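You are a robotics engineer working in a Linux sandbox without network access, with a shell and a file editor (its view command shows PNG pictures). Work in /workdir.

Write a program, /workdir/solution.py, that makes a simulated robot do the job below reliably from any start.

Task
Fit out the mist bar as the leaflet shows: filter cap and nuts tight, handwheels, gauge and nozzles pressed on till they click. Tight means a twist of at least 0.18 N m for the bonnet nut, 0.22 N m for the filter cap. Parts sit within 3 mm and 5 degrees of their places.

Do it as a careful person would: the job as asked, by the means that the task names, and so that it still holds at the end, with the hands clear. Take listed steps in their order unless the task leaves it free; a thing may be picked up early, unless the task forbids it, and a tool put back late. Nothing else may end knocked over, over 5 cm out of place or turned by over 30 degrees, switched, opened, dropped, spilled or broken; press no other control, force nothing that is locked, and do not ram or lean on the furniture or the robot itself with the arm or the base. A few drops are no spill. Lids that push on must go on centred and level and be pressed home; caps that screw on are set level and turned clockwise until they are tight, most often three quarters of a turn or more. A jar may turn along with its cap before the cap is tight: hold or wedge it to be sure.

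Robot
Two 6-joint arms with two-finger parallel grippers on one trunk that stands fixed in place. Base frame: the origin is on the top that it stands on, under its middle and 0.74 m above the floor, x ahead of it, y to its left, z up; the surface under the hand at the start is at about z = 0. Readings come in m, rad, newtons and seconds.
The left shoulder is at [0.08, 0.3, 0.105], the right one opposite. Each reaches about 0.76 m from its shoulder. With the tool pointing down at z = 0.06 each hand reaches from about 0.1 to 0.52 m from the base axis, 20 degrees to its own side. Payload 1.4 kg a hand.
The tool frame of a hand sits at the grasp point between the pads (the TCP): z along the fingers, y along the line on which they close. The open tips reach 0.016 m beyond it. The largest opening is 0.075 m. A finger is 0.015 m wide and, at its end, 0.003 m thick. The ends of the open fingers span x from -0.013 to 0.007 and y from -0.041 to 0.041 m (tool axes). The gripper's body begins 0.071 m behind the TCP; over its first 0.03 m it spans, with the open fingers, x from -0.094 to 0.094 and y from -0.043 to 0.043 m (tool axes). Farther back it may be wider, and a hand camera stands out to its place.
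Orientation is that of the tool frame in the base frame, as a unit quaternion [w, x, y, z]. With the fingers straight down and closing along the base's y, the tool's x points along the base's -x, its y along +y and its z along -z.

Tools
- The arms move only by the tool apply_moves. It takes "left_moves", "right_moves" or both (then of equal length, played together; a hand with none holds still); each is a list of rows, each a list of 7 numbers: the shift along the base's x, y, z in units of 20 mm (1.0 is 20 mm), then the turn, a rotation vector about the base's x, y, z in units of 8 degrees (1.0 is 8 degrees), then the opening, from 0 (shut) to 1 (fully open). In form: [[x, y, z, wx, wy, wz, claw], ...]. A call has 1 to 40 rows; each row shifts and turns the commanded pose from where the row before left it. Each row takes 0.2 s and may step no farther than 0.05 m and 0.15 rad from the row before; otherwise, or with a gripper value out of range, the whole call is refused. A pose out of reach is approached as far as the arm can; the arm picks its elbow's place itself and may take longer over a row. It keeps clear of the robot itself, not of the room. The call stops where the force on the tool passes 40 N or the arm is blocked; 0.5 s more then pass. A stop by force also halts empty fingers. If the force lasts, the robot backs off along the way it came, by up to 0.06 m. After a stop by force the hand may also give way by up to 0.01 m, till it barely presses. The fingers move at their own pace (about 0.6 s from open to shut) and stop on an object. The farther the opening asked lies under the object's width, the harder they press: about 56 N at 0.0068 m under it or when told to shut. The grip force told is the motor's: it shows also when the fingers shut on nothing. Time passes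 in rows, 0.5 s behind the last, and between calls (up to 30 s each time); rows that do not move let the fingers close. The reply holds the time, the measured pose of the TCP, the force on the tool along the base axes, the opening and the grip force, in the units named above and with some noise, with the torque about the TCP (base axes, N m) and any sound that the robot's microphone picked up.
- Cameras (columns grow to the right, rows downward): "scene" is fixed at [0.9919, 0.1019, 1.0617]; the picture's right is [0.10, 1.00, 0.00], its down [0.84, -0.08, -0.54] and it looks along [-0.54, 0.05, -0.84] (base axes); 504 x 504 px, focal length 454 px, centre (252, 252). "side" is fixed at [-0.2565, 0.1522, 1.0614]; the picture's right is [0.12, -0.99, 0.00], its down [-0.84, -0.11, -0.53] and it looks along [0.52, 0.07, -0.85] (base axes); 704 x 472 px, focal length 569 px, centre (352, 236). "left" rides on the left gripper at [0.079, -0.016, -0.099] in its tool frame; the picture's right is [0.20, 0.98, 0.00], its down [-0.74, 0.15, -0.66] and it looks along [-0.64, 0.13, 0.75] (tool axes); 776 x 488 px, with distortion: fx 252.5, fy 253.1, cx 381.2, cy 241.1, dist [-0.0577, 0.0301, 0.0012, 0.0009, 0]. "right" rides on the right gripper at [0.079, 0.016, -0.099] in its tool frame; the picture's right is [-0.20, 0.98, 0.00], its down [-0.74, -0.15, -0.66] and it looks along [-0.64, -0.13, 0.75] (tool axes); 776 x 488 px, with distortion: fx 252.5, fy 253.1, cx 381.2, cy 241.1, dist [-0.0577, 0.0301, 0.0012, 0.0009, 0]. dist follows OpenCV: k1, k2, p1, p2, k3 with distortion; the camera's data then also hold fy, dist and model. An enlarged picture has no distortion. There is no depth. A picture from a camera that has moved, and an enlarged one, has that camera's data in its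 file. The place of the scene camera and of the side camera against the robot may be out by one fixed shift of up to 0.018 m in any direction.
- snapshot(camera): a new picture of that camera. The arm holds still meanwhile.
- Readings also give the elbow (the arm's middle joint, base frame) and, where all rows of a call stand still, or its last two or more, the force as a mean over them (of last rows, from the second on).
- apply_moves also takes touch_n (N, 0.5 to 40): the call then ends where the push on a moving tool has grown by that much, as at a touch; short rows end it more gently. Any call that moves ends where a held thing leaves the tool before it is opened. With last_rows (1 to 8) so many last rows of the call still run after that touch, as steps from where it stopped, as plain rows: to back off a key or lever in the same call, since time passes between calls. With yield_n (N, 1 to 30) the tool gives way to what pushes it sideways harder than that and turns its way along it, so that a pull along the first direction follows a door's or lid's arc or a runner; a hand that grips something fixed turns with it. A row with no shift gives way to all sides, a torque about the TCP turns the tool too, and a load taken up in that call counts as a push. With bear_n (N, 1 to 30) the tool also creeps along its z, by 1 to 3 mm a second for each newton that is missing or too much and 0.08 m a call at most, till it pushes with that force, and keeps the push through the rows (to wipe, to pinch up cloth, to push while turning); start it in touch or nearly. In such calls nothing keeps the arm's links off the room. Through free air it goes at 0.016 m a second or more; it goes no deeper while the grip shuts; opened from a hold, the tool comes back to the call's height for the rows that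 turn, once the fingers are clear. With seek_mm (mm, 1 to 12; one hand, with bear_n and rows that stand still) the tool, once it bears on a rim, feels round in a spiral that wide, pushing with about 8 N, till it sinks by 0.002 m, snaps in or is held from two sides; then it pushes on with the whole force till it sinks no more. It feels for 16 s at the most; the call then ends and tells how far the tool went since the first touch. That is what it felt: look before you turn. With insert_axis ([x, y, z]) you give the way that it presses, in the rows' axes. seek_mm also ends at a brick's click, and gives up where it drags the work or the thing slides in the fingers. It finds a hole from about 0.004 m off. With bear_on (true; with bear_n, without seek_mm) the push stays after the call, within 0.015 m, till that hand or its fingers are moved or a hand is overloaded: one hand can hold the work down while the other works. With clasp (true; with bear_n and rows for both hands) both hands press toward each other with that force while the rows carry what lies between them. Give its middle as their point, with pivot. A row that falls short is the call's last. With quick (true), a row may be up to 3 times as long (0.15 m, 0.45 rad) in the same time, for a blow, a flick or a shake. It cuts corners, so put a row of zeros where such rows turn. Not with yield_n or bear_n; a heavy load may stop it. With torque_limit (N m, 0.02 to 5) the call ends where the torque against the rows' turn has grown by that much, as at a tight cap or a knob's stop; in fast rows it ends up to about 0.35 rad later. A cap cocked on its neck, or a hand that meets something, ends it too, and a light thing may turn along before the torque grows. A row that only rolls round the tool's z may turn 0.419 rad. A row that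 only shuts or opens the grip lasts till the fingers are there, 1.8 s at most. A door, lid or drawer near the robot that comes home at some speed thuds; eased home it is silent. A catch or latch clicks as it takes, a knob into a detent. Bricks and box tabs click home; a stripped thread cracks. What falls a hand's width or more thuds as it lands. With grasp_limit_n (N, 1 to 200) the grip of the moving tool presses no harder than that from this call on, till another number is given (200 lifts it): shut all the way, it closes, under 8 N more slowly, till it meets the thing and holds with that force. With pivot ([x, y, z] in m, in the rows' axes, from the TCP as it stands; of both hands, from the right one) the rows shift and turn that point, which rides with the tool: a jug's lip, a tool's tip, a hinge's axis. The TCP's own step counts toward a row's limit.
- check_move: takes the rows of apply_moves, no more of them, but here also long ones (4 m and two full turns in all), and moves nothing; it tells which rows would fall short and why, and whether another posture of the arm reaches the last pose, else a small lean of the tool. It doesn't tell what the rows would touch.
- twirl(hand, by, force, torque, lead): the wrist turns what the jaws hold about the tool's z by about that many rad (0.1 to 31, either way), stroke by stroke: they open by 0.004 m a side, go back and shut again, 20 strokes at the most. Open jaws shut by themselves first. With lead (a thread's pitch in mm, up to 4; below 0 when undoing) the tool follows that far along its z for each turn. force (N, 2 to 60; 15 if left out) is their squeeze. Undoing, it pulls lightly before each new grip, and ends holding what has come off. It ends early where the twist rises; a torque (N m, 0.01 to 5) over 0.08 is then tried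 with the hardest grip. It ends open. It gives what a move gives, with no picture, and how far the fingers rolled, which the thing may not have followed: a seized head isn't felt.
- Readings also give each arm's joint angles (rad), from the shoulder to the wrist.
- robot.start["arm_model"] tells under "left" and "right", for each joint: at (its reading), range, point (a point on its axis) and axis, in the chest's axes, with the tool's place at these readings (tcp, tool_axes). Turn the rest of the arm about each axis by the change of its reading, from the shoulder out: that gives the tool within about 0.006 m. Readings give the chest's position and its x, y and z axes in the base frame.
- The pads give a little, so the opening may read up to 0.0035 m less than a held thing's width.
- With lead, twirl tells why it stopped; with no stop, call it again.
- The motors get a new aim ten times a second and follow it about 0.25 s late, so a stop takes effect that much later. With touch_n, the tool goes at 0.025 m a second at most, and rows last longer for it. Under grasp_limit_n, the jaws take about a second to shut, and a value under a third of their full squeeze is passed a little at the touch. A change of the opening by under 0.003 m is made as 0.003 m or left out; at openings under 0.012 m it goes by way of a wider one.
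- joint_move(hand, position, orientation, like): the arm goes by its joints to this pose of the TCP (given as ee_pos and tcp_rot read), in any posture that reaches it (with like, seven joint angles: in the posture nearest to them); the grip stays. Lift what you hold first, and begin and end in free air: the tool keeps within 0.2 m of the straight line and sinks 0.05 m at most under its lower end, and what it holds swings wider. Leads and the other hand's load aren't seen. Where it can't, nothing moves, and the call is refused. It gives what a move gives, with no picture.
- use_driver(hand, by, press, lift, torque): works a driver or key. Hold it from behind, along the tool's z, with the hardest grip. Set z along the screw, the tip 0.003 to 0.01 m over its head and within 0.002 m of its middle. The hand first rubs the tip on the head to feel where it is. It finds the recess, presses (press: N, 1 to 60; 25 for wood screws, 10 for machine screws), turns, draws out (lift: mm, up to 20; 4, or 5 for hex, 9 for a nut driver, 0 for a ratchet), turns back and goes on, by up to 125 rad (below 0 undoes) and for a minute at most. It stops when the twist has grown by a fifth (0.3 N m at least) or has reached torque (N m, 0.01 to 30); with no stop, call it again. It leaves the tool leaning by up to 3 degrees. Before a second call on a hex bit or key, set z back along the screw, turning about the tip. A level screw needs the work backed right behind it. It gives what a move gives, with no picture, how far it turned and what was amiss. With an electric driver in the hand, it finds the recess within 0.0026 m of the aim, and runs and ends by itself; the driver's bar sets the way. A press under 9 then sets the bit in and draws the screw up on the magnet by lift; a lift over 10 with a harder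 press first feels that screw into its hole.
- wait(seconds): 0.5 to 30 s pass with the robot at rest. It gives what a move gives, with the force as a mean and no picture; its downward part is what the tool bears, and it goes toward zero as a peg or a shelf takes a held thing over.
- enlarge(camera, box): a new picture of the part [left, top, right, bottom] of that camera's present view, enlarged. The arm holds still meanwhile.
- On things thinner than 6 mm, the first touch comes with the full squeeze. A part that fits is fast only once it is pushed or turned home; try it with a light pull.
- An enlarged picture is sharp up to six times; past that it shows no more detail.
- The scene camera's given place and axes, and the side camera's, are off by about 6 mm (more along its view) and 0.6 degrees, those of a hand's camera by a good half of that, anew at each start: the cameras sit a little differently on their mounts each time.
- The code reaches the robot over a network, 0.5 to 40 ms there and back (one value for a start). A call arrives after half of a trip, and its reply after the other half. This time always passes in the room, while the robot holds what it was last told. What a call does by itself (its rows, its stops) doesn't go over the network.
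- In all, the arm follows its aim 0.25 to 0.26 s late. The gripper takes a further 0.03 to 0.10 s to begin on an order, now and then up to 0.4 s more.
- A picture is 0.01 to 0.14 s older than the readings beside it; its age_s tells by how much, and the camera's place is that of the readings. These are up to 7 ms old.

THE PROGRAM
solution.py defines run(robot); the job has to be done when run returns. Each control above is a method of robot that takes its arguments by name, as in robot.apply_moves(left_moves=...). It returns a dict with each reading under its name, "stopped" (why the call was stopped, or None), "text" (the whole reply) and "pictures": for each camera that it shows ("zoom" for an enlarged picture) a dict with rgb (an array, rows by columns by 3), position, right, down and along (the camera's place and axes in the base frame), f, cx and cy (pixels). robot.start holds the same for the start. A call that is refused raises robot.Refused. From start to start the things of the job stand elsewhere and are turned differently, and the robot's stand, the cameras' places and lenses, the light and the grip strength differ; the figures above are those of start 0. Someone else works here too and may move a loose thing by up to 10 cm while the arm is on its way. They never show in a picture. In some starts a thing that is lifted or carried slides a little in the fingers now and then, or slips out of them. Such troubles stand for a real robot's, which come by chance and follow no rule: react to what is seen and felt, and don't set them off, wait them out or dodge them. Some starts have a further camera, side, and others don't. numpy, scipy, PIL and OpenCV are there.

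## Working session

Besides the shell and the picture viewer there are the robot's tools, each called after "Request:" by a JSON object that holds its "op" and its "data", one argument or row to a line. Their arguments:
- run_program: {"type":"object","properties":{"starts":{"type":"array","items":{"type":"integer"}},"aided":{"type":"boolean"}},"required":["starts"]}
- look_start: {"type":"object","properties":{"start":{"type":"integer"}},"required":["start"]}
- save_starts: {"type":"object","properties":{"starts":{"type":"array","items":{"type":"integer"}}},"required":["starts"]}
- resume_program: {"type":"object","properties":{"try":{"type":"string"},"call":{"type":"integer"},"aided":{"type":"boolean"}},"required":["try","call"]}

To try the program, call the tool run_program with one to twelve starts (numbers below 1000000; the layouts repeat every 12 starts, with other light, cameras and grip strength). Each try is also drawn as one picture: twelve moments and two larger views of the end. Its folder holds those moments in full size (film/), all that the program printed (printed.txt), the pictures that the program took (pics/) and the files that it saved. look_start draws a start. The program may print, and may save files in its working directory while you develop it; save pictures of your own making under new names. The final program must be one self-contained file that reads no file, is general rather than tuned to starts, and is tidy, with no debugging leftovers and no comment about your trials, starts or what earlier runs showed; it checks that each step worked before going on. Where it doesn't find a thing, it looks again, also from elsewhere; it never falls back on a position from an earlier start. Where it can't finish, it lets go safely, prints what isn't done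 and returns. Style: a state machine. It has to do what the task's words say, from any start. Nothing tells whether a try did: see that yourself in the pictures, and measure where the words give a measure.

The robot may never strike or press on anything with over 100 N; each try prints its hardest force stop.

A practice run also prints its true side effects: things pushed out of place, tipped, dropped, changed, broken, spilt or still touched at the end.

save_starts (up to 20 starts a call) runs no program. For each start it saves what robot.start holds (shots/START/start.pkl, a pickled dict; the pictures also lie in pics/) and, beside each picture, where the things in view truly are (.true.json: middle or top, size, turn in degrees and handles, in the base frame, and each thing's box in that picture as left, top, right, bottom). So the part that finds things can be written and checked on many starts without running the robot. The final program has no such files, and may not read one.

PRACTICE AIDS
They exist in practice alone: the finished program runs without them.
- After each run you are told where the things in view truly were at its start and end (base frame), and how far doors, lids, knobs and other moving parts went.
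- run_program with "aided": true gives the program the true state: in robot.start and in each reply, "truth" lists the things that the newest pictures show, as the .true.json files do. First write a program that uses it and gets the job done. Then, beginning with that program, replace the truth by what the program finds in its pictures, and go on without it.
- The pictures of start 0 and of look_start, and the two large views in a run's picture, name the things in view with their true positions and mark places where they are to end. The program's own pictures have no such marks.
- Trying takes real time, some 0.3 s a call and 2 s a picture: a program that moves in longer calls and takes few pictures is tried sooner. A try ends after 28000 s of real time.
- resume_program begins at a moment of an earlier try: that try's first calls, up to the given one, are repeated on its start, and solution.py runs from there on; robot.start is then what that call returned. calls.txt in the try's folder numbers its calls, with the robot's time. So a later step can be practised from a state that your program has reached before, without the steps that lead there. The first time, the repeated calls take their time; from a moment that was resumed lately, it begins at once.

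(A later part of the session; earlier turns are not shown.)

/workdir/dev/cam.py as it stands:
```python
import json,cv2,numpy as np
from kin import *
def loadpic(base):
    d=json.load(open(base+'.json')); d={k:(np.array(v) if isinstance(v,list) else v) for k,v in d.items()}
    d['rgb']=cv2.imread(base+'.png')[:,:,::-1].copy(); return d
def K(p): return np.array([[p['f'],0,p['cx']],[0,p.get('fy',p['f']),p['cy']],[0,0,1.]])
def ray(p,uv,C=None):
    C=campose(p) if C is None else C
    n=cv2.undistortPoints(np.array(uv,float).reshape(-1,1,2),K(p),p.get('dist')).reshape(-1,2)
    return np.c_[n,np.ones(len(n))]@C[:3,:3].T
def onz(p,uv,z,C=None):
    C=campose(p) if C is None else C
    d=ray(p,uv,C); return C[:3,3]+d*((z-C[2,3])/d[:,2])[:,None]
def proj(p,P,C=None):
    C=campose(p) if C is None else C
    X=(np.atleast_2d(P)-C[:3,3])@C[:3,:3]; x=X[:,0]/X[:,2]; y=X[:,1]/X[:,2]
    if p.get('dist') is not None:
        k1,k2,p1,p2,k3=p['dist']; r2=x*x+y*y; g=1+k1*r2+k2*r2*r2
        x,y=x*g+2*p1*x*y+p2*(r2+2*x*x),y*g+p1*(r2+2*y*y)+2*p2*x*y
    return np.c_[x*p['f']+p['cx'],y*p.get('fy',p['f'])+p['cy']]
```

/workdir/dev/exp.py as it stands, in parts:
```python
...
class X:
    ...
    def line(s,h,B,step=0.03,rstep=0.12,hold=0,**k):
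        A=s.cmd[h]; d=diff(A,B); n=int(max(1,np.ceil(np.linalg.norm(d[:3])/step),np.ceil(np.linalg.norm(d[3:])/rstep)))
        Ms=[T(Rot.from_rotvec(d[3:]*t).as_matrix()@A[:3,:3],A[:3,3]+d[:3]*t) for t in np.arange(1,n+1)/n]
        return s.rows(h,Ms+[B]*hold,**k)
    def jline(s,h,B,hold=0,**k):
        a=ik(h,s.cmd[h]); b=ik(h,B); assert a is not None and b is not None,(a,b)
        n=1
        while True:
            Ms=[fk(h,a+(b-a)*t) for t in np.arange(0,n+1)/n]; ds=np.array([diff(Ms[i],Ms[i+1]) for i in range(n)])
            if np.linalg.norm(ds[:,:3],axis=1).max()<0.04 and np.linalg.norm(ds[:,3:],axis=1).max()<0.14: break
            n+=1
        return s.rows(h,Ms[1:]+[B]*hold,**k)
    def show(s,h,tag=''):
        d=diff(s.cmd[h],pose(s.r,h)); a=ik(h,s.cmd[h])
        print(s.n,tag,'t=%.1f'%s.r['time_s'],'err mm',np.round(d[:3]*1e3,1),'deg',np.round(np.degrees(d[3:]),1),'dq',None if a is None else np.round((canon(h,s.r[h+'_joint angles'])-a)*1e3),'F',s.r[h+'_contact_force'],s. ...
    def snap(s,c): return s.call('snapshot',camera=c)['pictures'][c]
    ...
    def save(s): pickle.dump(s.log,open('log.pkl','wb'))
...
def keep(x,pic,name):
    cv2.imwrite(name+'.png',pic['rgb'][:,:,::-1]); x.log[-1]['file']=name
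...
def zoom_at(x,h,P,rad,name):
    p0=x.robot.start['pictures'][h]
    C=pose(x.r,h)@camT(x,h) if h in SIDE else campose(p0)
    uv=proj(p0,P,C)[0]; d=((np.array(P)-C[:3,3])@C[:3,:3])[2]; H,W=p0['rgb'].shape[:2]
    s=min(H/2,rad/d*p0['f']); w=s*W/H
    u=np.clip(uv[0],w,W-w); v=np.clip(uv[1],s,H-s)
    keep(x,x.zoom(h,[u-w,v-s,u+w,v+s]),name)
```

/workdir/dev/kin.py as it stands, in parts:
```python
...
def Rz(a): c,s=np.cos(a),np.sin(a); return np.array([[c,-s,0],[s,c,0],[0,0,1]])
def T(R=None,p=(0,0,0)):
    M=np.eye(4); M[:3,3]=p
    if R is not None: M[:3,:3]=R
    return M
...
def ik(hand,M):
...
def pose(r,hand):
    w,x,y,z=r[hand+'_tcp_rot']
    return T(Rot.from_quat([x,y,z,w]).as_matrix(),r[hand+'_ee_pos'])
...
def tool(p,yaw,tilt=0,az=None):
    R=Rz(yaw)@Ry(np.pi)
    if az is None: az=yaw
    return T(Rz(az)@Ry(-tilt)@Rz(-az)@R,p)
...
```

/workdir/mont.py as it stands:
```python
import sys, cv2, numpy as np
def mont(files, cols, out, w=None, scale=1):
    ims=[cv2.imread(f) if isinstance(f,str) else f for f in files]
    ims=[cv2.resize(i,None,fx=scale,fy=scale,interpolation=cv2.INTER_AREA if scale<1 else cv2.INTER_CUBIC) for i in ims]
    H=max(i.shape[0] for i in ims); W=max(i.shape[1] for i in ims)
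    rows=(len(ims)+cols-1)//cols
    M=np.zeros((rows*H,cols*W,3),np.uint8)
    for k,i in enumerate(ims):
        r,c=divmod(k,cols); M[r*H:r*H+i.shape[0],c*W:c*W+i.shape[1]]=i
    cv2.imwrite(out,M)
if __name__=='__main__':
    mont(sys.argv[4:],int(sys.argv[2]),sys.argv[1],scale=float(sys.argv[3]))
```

View /workdir/v/m.png

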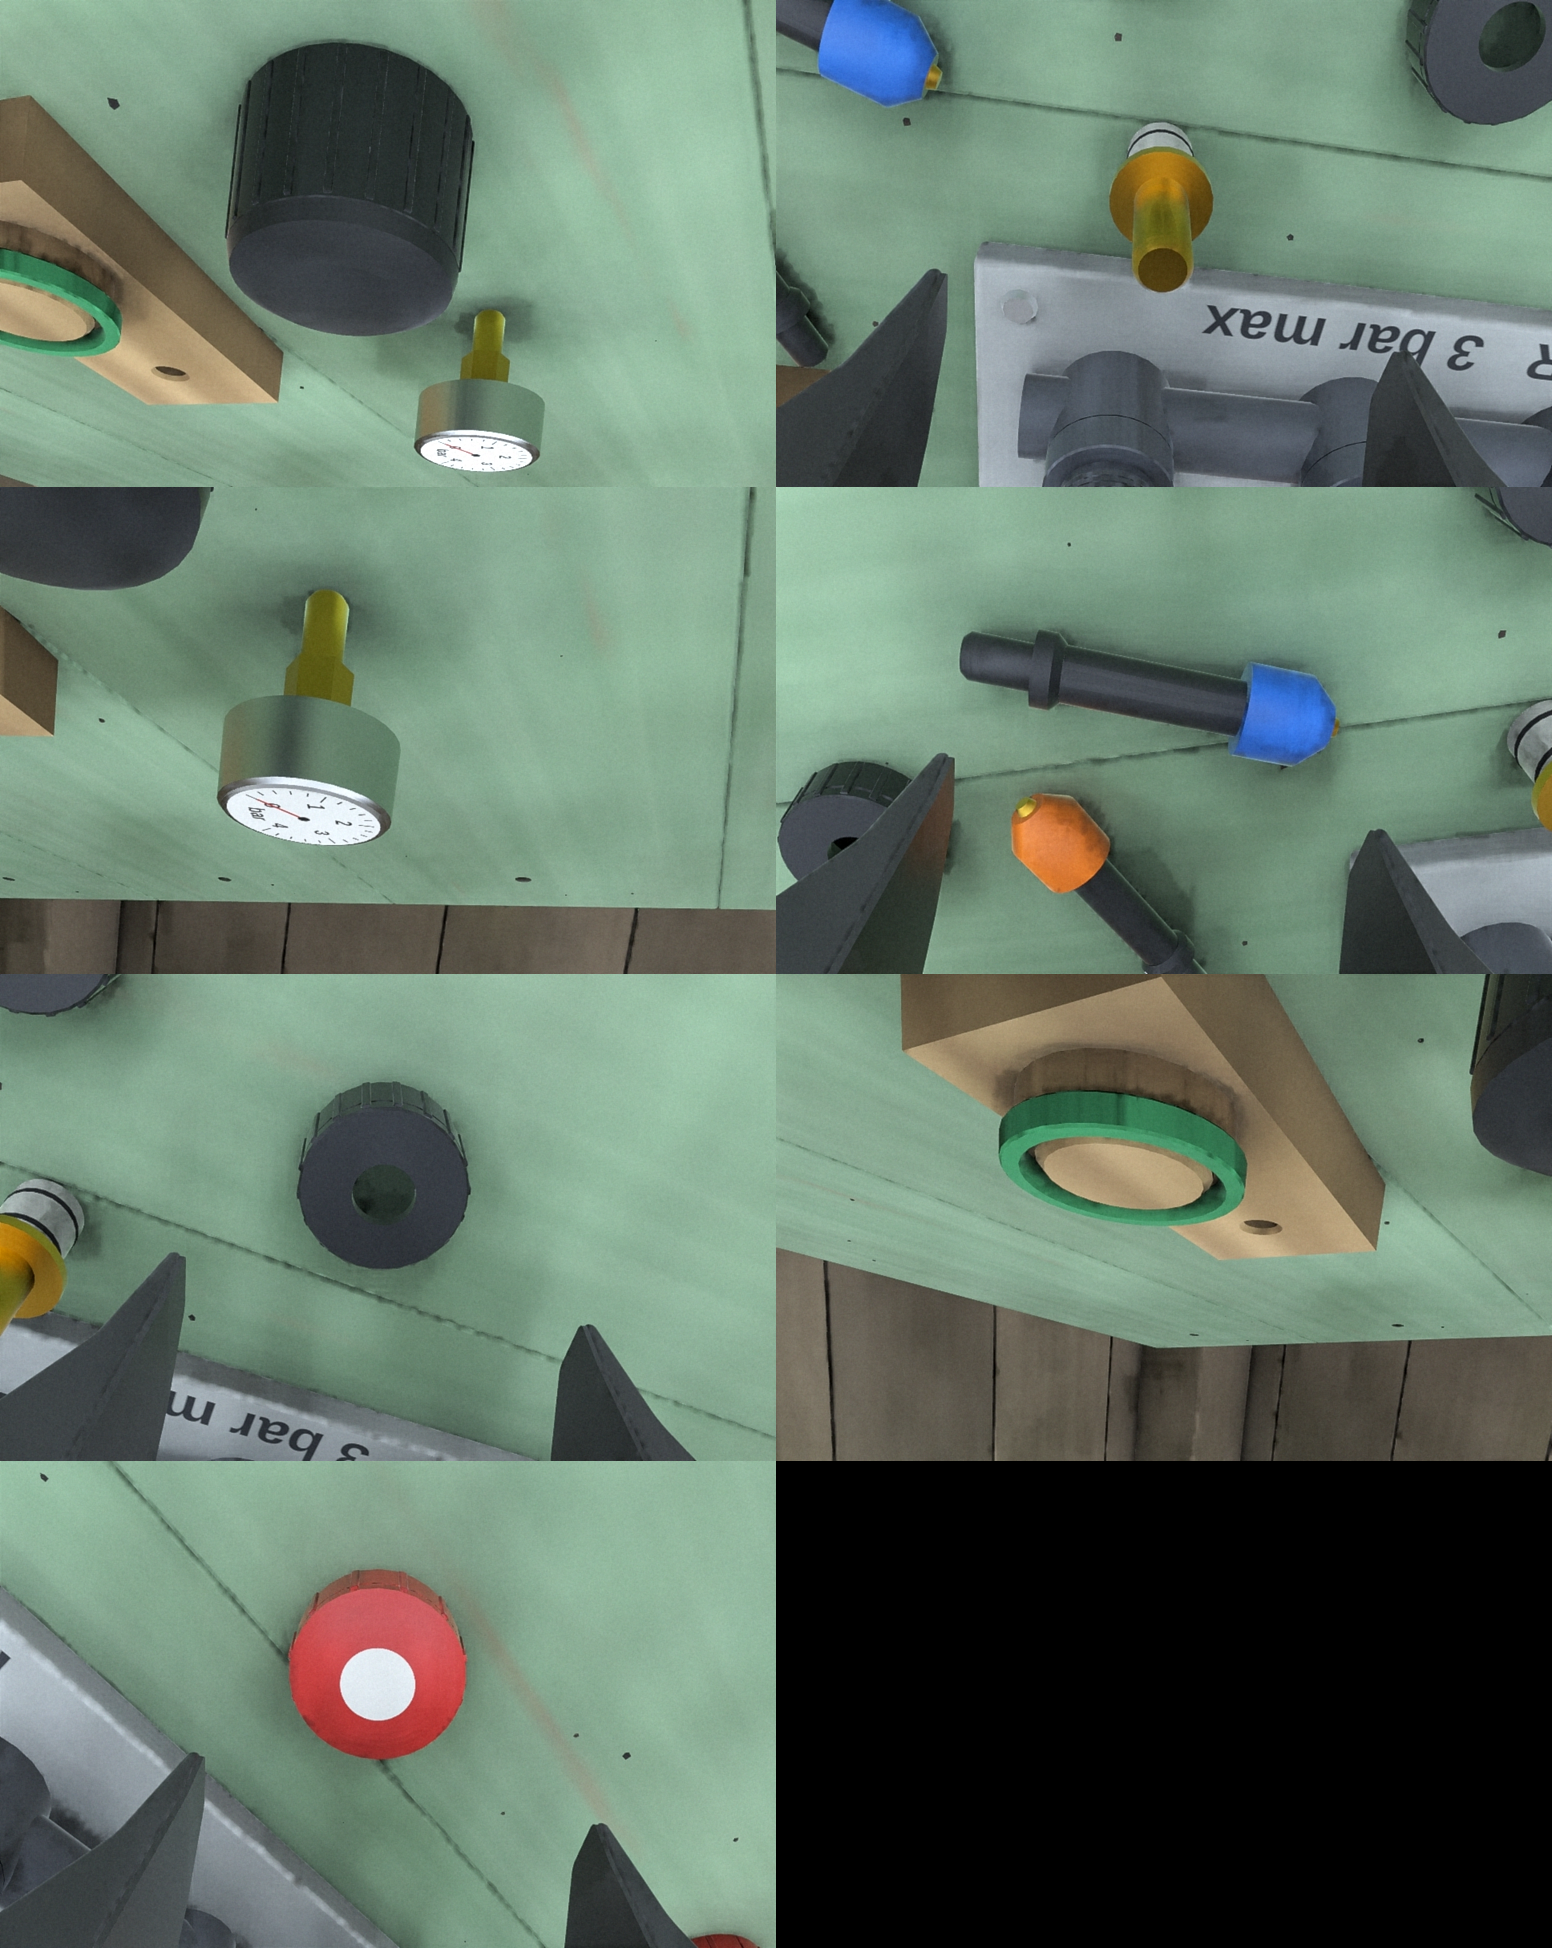

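View /workdir/v/m2.png

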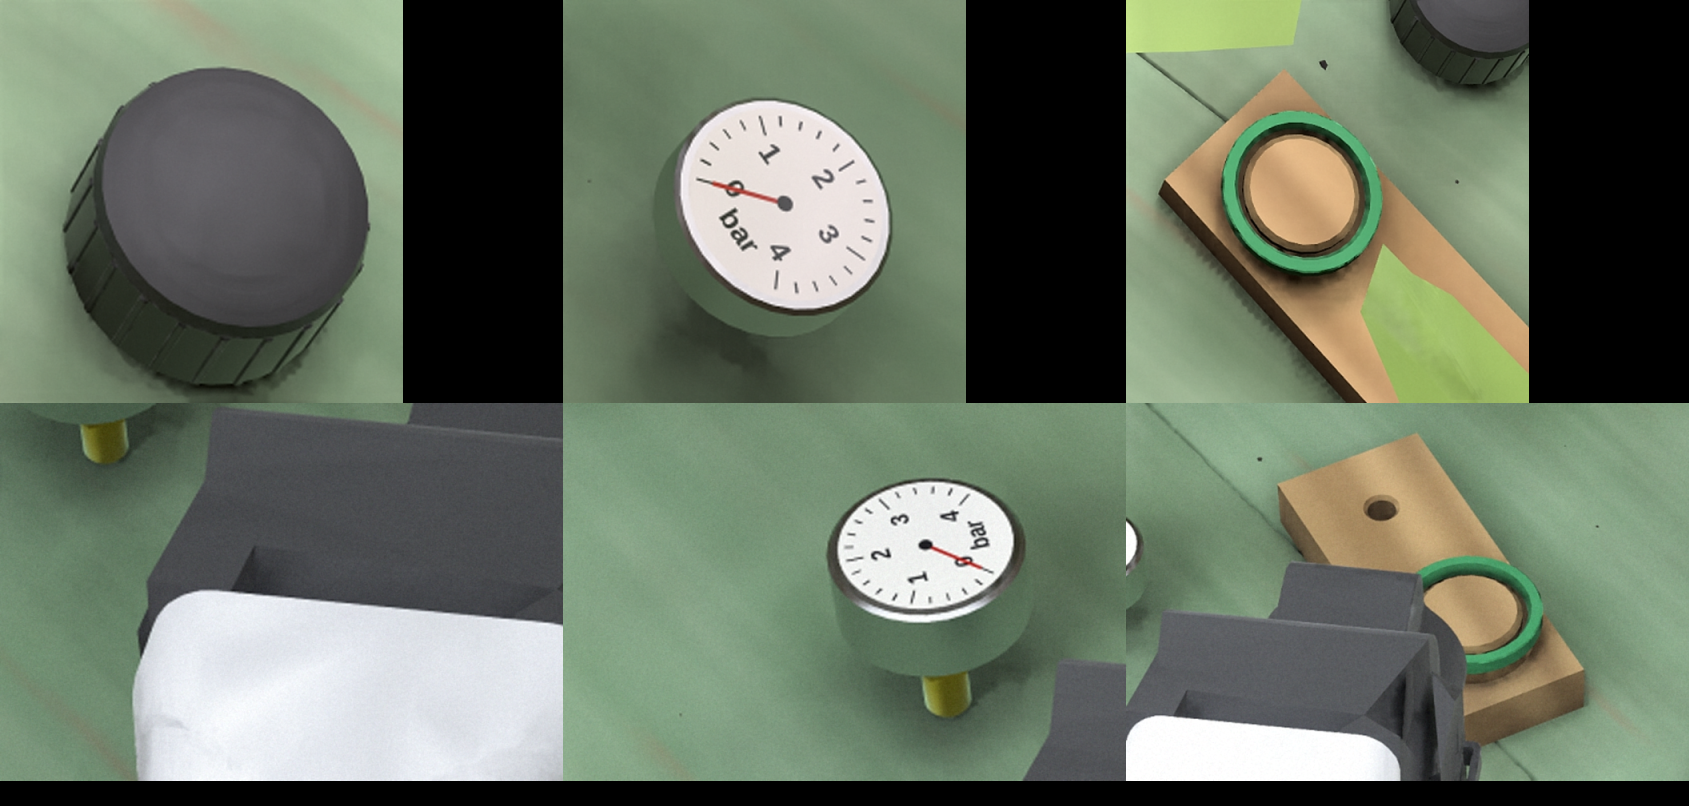

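```bash
cd /workdir; d=runs/005_start0
python3 mont.py v/m.png 2 1 $d/z0{1,2,5,6,7,8}.png
```

```text
(no output)
```

View /workdir/v/m.png

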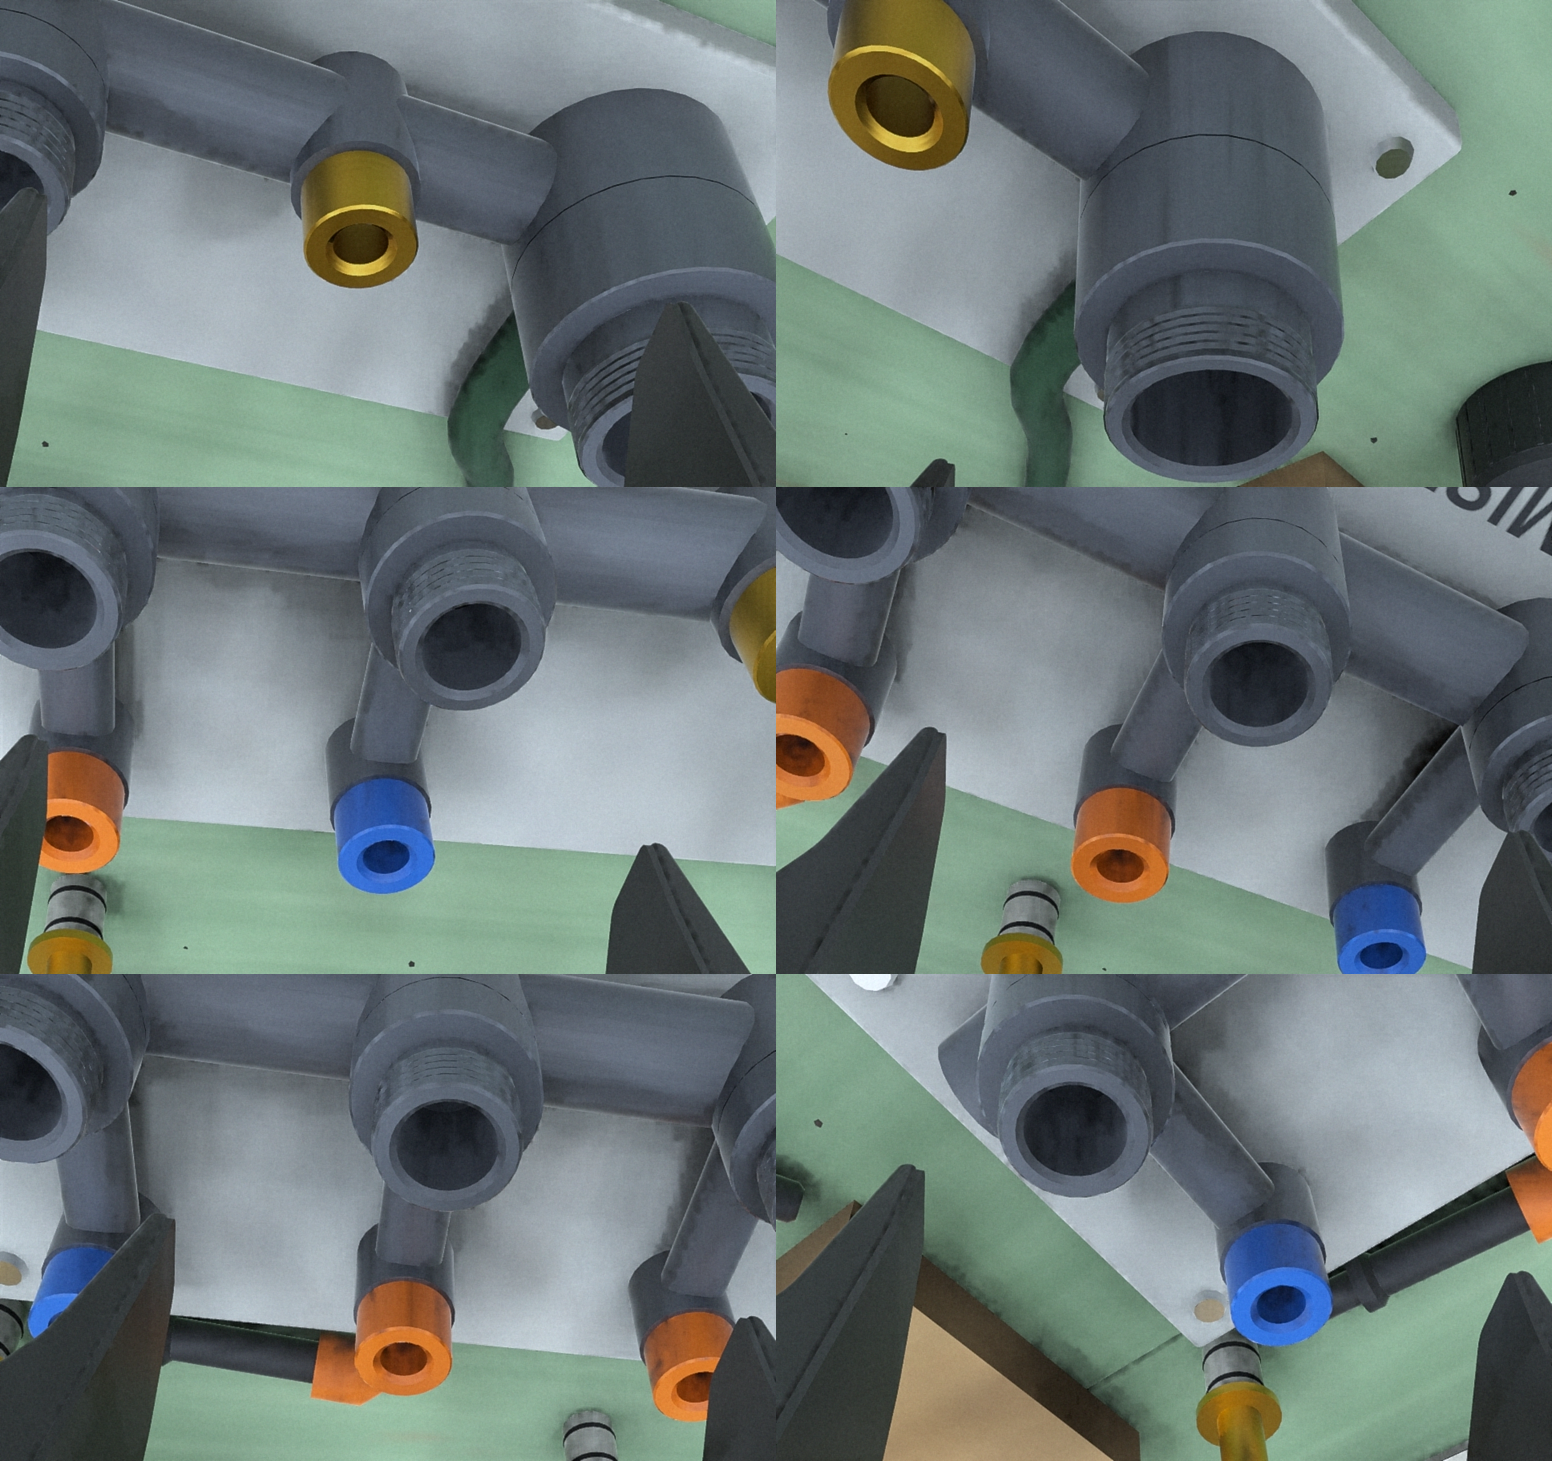

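```bash
cd /workdir; cat > solution.py <<'E'
import sys; sys.path.insert(0,'/workdir/dev')
from exp import *
D=np.radians
def run(robot):
    x=X(robot); h='left'
    try:
        c=robot.start['pictures']['side']['position']; P=np.array([0.50,0.33,0.40]); v=P-c; v/=np.linalg.norm(v)
        z=np.array([1,0.1,0.]); z-=v*(z@v); z/=np.linalg.norm(z)
        x.jline(h,tool((0.33,0.3,0.25),0,D(40)))
        for n,roll,op in (('front',0,1),('front0',0,0),('prof',90,1),('prof2',-90,1)):
            R=np.c_[v,np.cross(z,v),z]@Rz(D(roll)); B=T(R,P)
            x.jline(h,B,hold=4,op=op); x.show(h,n); M=pose(x.r,h)
            zoom_at(x,'side',(M@[-0.0,0,-0.09,1])[:3],0.135,'g_'+n); zoom_at(x,'side',(M@[-0.015,0,-0.03,1])[:3],0.065,'gz_'+n); keep(x,x.snap(h),'h_'+n)
    finally: x.save()
E
```

```text
(no output)
```

Request:
{"op": "run_program", "data": {
  "starts": [0]
}}

```text
start 0: the program crashed; ended at 2 s after 1 calls; force stops 0; side effects: none; picture: runs/006_start0/film.png
truly, at the start (base frame, m): valve cartridge middle [0.51, 0.036, 0.029], turned -9.0 degrees; valve cartridge middle [0.272, 0.087, 0.029], turned 44.0 degrees; valve cartridge middle [0.351, -0.147, 0.029], turned -65.0 degrees; valve cartridge middle [0.368, -0.069, 0.029], turned 32.0 degrees; filter screen middle [0.367, 0.513, 0.031], turned -134.0 degrees; sealing ring middle [0.75, 0.312, 0.031], turned -146.0 degrees; bonnet nut middle [0.292, 0.164, 0.008], turned -31.0 degrees; red handwheel middle [0.285, 0.283, 0.008], turned 165.0 degrees; blue mist nozzle middle [0.189, 0.042, 0.009], turned 128.0 degrees; bonnet nut middle [0.221, 0.127, 0.008], turned 142.0 degrees; red handwheel middle [0.522, 0.398, 0.008], turned 20.0 degrees; orange mist nozzle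 middle [0.415, -0.02, 0.009], turned -139.0 degrees; bonnet nut middle [0.155, -0.032, 0.008], turned -79.0 degrees; red handwheel middle [0.428, 0.277, 0.008], turned 141.0 degrees; orange mist nozzle middle [0.22, -0.012, 0.009], turned -20.0 degrees; bonnet nut middle [0.136, 0.209, 0.008], turned 161.0 degrees
truly, at the end (base frame, m): valve cartridge middle [0.51, 0.036, 0.029], turned -9.0 degrees; valve cartridge middle [0.272, 0.087, 0.029], turned 44.0 degrees; valve cartridge middle [0.351, -0.147, 0.029], turned -65.0 degrees; valve cartridge middle [0.368, -0.069, 0.029], turned 32.0 degrees; filter screen middle [0.367, 0.513, 0.031], turned -134.0 degrees; sealing ring middle [0.75, 0.312, 0.031], turned -146.0 degrees; bonnet nut middle [0.292, 0.164, 0.008], turned -31.0 degrees; red handwheel middle [0.285, 0.283, 0.008], turned 165.0 degrees; blue mist nozzle middle [0.189, 0.042, 0.009], turned 128.0 degrees; bonnet nut middle [0.221, 0.127, 0.008], turned 142.0 degrees; red handwheel middle [0.522, 0.398, 0.008], turned 20.0 degrees; orange mist nozzle middle [0.415, -0.02, 0.009], turned -139.0 degrees; bonnet nut middle [0.155, -0.032, 0.008], turned -79.0 degrees; red handwheel middle [0.428, 0.277, 0.008], turned 141.0 degrees; orange mist nozzle middle [0.22, -0.012, 0.009], turned -20.0 degrees; bonnet nut middle [0.136, 0.209, 0.008], turned 161.0 degrees
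Traceback (most recent call last):
  File "solution.py", line 12, in run
    x.jline(h,B,hold=4,op=op); x.show(h,n); M=pose(x.r,h)
    ~~~~~~~^^^^^^^^^^^^^^^^^^
  File "/workdir/dev/exp.py", line 26, in jline
    a=ik(h,s.cmd[h]); b=ik(h,B); assert a is not None and b is not None,(a,b)
                                        ^^^^^^^^^^^^^^^^^^^^^^^^^^^^^^^
AssertionError: (array([ 0.    , -0.3756,  1.7279,  1.0912, -0.    ,  0.    ]), None)
```

```bash
cd /workdir; d=$(ls -d runs/* | tail -1); echo $d; python3 - $d <<'E'
import sys,pickle; sys.path.insert(0,'/workdir/dev'); sys.path.insert(0,'/workdir')
from cam import *
from mont import mont
d=sys.argv[1]; L=pickle.load(open(d+'/log.pkl','rb')); out=[]
for e in L:
    if e.get('file','') in('g_front','g_prof','g_front0','g_prof2'):
        p=e['pics']['zoom']; im=cv2.imread(d+'/'+e['file']+'.png'); M=pose(e['r'],'left')
        # rectify onto the tool plane, 2.5 px per mm
        zz,aa=np.meshgrid(np.arange(40,-260,-0.4),np.arange(-125,125,0.4))
        P=np.c_[np.full(zz.size,-20.),aa.ravel(),zz.ravel()] if 'front' in e['file'] else np.c_[aa.ravel(),np.zeros(zz.size),zz.ravel()]
        uv=proj(p,P*1e-3@M[:3,:3].T+M[:3,3]).astype(np.float32).reshape(*zz.shape,2)
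        o=cv2.remap(im,uv[...,0],uv[...,1],cv2.INTER_CUBIC); o=(255*(o/255.)**0.7).astype(np.uint8)
        for z in range(20,-260,-20):
            u=int((40-z)/0.4); cv2.line(o,(u,0),(u,8),(0,255,255)); cv2.putText(o,str(z),(u-14,20),0,0.35,(0,255,255))
            for a in range(-120,125,20): cv2.circle(o,(u,int((a+125)/0.4)),1,(0,0,255),-1)
        for a in range(-120,125,20): cv2.putText(o,str(a),(2,int((a+125)/0.4)+4),0,0.35,(0,255,255))
        out.append(o)
mont(out,2,'v/m.png')
E
```

```text
runs/006_start0Traceback (most recent call last):
  File "<stdin>", line 18, in <module>
  File "/workdir/mont.py", line 5, in mont
    H=max(i.shape[0] for i in ims); W=max(i.shape[1] for i in ims)
ValueError: max() iterable argument is empty
```

View /workdir/v/m.png

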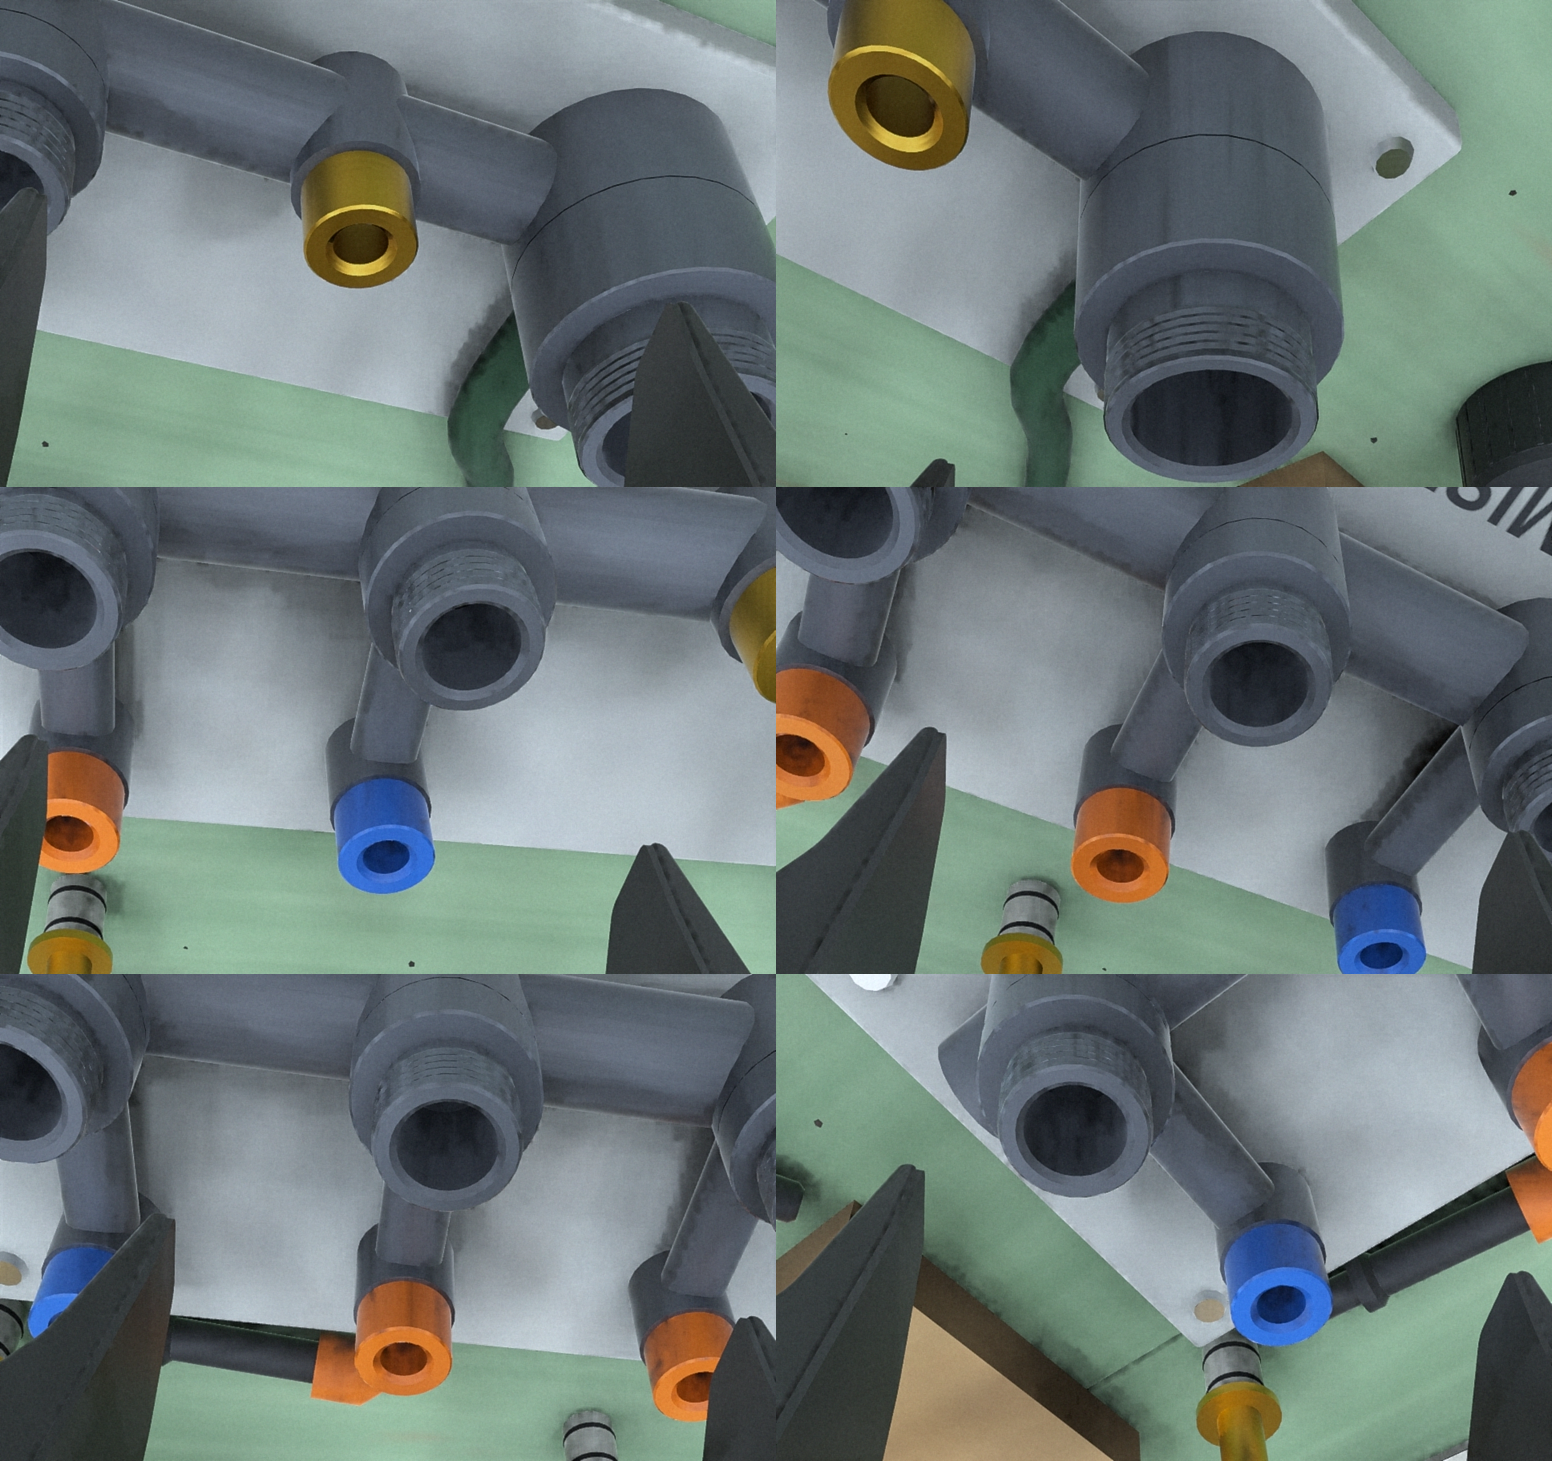

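```bash
cd /workdir; cat > dev/rect.py <<'E'
import sys,pickle; sys.path.insert(0,'/workdir/dev'); sys.path.insert(0,'/workdir')
from cam import *
from mont import mont
d=sys.argv[1]; L=pickle.load(open(d+'/log.pkl','rb')); out=[]
for e in L:
    if e.get('file','') in('g_front','g_prof','g_front0','g_prof2'):
        p=e['pics']['zoom']; im=cv2.imread(d+'/'+e['file']+'.png'); M=pose(e['r'],'left')
        zz,aa=np.meshgrid(np.arange(40,-260,-0.4),np.arange(-125,125,0.4))
        P=np.c_[np.full(zz.size,-20.),aa.ravel(),zz.ravel()] if 'front' in e['file'] else np.c_[aa.ravel(),np.zeros(zz.size),zz.ravel()]
        uv=proj(p,P*1e-3@M[:3,:3].T+M[:3,3]).astype(np.float32).reshape(*zz.shape,2)
        o=cv2.remap(im,uv[...,0],uv[...,1],cv2.INTER_CUBIC); o=(255*(o/255.)**0.7).astype(np.uint8)
        for z in range(20,-260,-20):
            u=int((40-z)/0.4); cv2.line(o,(u,0),(u,8),(0,255,255)); cv2.putText(o,str(z),(u-14,20),0,0.35,(0,255,255))
            for a in range(-120,125,20): cv2.circle(o,(u,int((a+125)/0.4)),1,(0,0,255),-1)
        for a in range(-120,125,20): cv2.putText(o,str(a),(2,int((a+125)/0.4)+4),0,0.35,(0,255,255))
        out.append(o)
mont(out,2,'v/m.png')
E
python3 - <<'E'
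import sys; sys.path.insert(0,'/workdir/dev')
from kin import *
c=np.array([-0.2565,0.1522,1.0614])
for P in ([0.5,0.33,0.4],[0.55,0.35,0.35],[0.6,0.35,0.35],[0.55,0.4,0.3],[0.6,0.4,0.3]):
  for zz in ([1,.1,0],[0.6,1,0],[1,0.5,0]):
    P=np.array(P); v=P-c; v/=np.linalg.norm(v); z=np.array(zz,float); z-=v*(z@v); z/=np.linalg.norm(z)
    print(P,zz,[None if (a:=ik('left',T(np.c_[v,np.cross(z,v),z]@Rz(np.radians(r)),P))) is None else a.round(2) for r in (0,90,-90)])
E
```

```text
[0.5  0.33 0.4 ] [1, 0.1, 0] [None, None, None]
[0.5  0.33 0.4 ] [0.6, 1, 0] [None, None, None]
[0.5  0.33 0.4 ] [1, 0.5, 0] [None, None, None]
[0.55 0.35 0.35] [1, 0.1, 0] [None, None, None]
[0.55 0.35 0.35] [0.6, 1, 0] [None, None, None]
[0.55 0.35 0.35] [1, 0.5, 0] [None, None, None]
[0.6  0.35 0.35] [1, 0.1, 0] [None, None, None]
[0.6  0.35 0.35] [0.6, 1, 0] [None, None, None]
[0.6  0.35 0.35] [1, 0.5, 0] [None, None, None]
[0.55 0.4  0.3 ] [1, 0.1, 0] [None, None, None]
[0.55 0.4  0.3 ] [0.6, 1, 0] [None, None, None]
[0.55 0.4  0.3 ] [1, 0.5, 0] [None, None, None]
[0.6 0.4 0.3] [1, 0.1, 0] [None, None, None]
[0.6 0.4 0.3] [0.6, 1, 0] [None, None, None]
[0.6 0.4 0.3] [1, 0.5, 0] [None, None, None]
```

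```bash
cd /workdir; python3 - <<'E'
import sys; sys.path.insert(0,'/workdir/dev')
from cam import *
s=loadpic('shots/0/pics/000_side')
c=np.array([-0.2565,0.1522,1.0614])
for P in ([0.45,0.33,0.45],[0.42,0.35,0.5],[0.45,0.35,0.4],[0.4,0.33,0.42]):
  for zz in ([1,.1,0],):
    P=np.array(P); v=P-c; v/=np.linalg.norm(v); z=np.array(zz,float); z-=v*(z@v); z/=np.linalg.norm(z)
    print(P,proj(s,P),[None if (a:=ik('left',T(np.c_[v,np.cross(z,v),z]@Rz(np.radians(r)),P))) is None else a.round(2) for r in (0,90,-90)])
s=loadpic('shots/5/pics/000_side'); c=s['position']
for P in ([0.45,0.33,0.45],[0.5,0.35,0.5],[0.55,0.35,0.45],[0.5,0.33,0.42]):
  for zz in ([1,.1,0],):
    P=np.array(P); v=P-c; v/=np.linalg.norm(v); z=np.array(zz,float); z-=v*(z@v); z/=np.linalg.norm(z)
    print(P,proj(s,P),[None if (a:=ik('left',T(np.c_[v,np.cross(z,v),z]@Rz(np.radians(r)),P))) is None else a.round(2) for r in (0,90,-90)])
s=loadpic('shots/6/pics/000_side'); c=s['position']
for P in ([0.3,-0.3,0.3],[0.35,-0.3,0.3]):
    P=np.array(P); v=P-c; v/=np.linalg.norm(v); z=np.array([1,0,-0.3]); z-=v*(z@v); z/=np.linalg.norm(z)
    print(P,proj(s,P),[None if (a:=ik('right',T(np.c_[v,np.cross(z,v),z]@Rz(np.radians(r)),P))) is None else a.round(2) for r in (0,90,-90)])
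s=loadpic('shots/8/pics/000_side'); c=s['position']
for P in ([0.45,-0.5,0.4],[0.4,-0.55,0.4]):
    P=np.array(P); v=P-c; v/=np.linalg.norm(v); z=np.array([1,-0.6,0]); z-=v*(z@v); z/=np.linalg.norm(z)
    print(P,proj(s,P),[None if (a:=ik('right',T(np.c_[v,np.cross(z,v),z]@Rz(np.radians(r)),P))) is None else a.round(2) for r in (0,90,-90)])
E
```

```text
[0.45 0.33 0.45] [[296.11790626  50.2827792 ]] [array([ 0.13, -0.24,  2.31, -1.35,  0.15,  0.09]), array([-0.01, -0.05,  2.3 , -1.52,  0.06,  1.77]), array([ 0.3 , -0.05,  2.24, -1.5 ,  0.26, -1.61])]
[0.42 0.35 0.5 ] [[276.44807408  35.68933681]] [array([ 0.26, -0.36,  2.2 , -1.16,  0.28,  0.02]), array([ 0.1 , -0.22,  2.24, -1.32,  0.17,  1.72]), array([ 0.42, -0.16,  2.13, -1.33,  0.37, -1.69])]
[0.45 0.35 0.4 ] [[286.75907473  73.46164618]] [array([ 0.21, -0.18,  2.44, -1.51,  0.22,  0.05]), None, None]
[0.4  0.33 0.42] [[292.1488659   86.81887568]] [array([ 0.16, -0.48,  2.53, -1.28,  0.16,  0.08]), array([-0.02, -0.26,  2.56, -1.51,  0.04,  1.78]), array([ 0.36, -0.25,  2.49, -1.51,  0.3 , -1.64])]
[0.45 0.33 0.45] [[110.82821269 158.12321951]] [array([ 0.17, -0.22,  2.3 , -1.39,  0.25,  0.12]), None, array([ 0.33, -0.03,  2.2 , -1.52,  0.35, -1.59])]
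[0.5  0.35 0.5 ] [[ 99.0298633  129.72960758]] [array([ 0.22, -0.02,  1.95, -1.29,  0.31,  0.08]), array([ 0.11,  0.13,  1.95, -1.4 ,  0.24,  1.75]), array([ 0.35,  0.16,  1.81, -1.37,  0.38, -1.6 ])]
[0.55 0.35 0.45] [[107.13977834 133.22536007]] [array([ 0.18,  0.2 ,  1.91, -1.46,  0.27,  0.1 ]), None, array([ 0.3 ,  0.37,  1.74, -1.49,  0.34, -1.57])]
[0.5  0.33 0.42] [[116.30300311 154.34790048]] [None, None, None]
[ 0.3 -0.3  0.3] [[373.92755498 166.34265908]] [array([-0.36, -0.96,  2.23,  0.59, -0.32,  0.95]), None, array([ 0.3 , -0.91,  2.16,  0.61,  0.32, -0.44])]
[ 0.35 -0.3   0.3 ] [[393.98213044 167.92406259]] [array([-0.21, -0.8 ,  2.23,  0.4 , -0.14,  1.  ]), None, array([ 0.22, -0.75,  2.15,  0.43,  0.28, -0.46])]
[ 0.45 -0.5   0.4 ] [[457.01216835 171.33182858]] [array([-0.41, -0.28,  2.09, -0.59,  0.25,  0.29]), array([-0.51, -0.2 ,  2.25, -0.82,  0.15,  1.89]), array([-0.23, -0.16,  2.1 , -0.74,  0.42, -1.35])]
[ 0.4  -0.55  0.4 ] [[468.90858167 205.74815642]] [array([-0.68, -0.35,  2.13, -0.55, -0.03,  0.32]), array([-0.78, -0.25,  2.27, -0.8 , -0.13,  1.93]), array([-0.47, -0.29,  2.2 , -0.68,  0.17, -1.32])]
```

```bash
cd /workdir; sed -i 's/P=np.array(\[0.50,0.33,0.40\])/P=np.array([0.40,0.33,0.445])/' solution.py; rm v/m.png
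```

```text
(no output)
```

Request:
{"op": "run_program", "data": {
  "starts": [0]
}}

```text
start 0: the program ran to its end; ended at 18 s after 17 calls; force stops 0; side effects: none; picture: runs/007_start0/film.png
truly, at the start (base frame, m): valve cartridge middle [0.51, 0.036, 0.029], turned -9.0 degrees; valve cartridge middle [0.272, 0.087, 0.029], turned 44.0 degrees; valve cartridge middle [0.351, -0.147, 0.029], turned -65.0 degrees; valve cartridge middle [0.368, -0.069, 0.029], turned 32.0 degrees; filter screen middle [0.367, 0.513, 0.031], turned -134.0 degrees; sealing ring middle [0.75, 0.312, 0.031], turned -146.0 degrees; bonnet nut middle [0.292, 0.164, 0.008], turned -31.0 degrees; red handwheel middle [0.285, 0.283, 0.008], turned 165.0 degrees; blue mist nozzle middle [0.189, 0.042, 0.009], turned 128.0 degrees; bonnet nut middle [0.221, 0.127, 0.008], turned 142.0 degrees; red handwheel middle [0.522, 0.398, 0.008], turned 20.0 degrees; orange mist nozzle middle [0.415, -0.02, 0.009], turned -139.0 degrees; bonnet nut middle [0.155, -0.032, 0.008], turned -79.0 degrees; red handwheel middle [0.428, 0.277, 0.008], turned 141.0 degrees; orange mist nozzle middle [0.22, -0.012, 0.009], turned -20.0 degrees; bonnet nut middle [0.136, 0.209, 0.008], turned 161.0 degrees
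truly, at the end (base frame, m): valve cartridge middle [0.51, 0.036, 0.029], turned -9.0 degrees; valve cartridge middle [0.272, 0.087, 0.029], turned 44.0 degrees; valve cartridge middle [0.351, -0.147, 0.029], turned -65.0 degrees; valve cartridge middle [0.368, -0.069, 0.029], turned 32.0 degrees; filter screen middle [0.367, 0.513, 0.031], turned -134.0 degrees; sealing ring middle [0.75, 0.312, 0.031], turned -146.0 degrees; bonnet nut middle [0.292, 0.164, 0.008], turned -31.0 degrees; red handwheel middle [0.285, 0.283, 0.008], turned 165.0 degrees; blue mist nozzle middle [0.189, 0.042, 0.009], turned 128.0 degrees; bonnet nut middle [0.221, 0.127, 0.008], turned 142.0 degrees; orange mist nozzle middle [0.415, -0.02, 0.009], turned -139.0 degrees; bonnet nut middle [0.155, -0.032, 0.008], turned -79.0 degrees; red handwheel middle [0.428, 0.277, 0.008], turned 141.0 degrees; orange mist nozzle middle [0.22, -0.012, 0.009], turned -20.0 degrees; bonnet nut middle [0.136, 0.209, 0.008], turned 161.0 degrees; red handwheel middle [0.468, 0.481, 0.008], turned 35.0 degrees
2 front t=5.7 err mm [ 4.  -0.9  1.5] deg [-0.8  0.5 -0.5] dq [ -8.   9. -18.  18. -10.  -9.] F [3.4, -0.8, 2.4] [-0.1, 0.14, 0.0] 0.075  
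6 front0 t=7.9 err mm [ 3.8 -0.9  1.3] deg [-0.7  0.5 -0.4] dq [ -8.   9. -16.  15. -10.  -7.] F [3.2, 0.2, 2.5] [-0.06, 0.15, -0.02] 0.0  
10 prof t=11.8 err mm [-1.6  0.6  6.6] deg [-0.2 -0.2 -0.4] dq [  3. -14. -14.  24.   5. -10.] F [-0.7, 0.9, 2.5] [0.02, 0.12, -0.1] 0.075  
14 prof2 t=17.8 err mm [-0.3  0.4 -6.3] deg [-0.3  0.9  0.6] dq [  0. -12.  24.   8.  -5.   9.] F [-3.0, -2.1, -2.3] [0.01, 0.06, 0.09] 0.075
```

```bash
cd /workdir; d=$(ls -d runs/* | tail -1); echo $d; python3 dev/rect.py $d
```

```text
runs/007_start0
```

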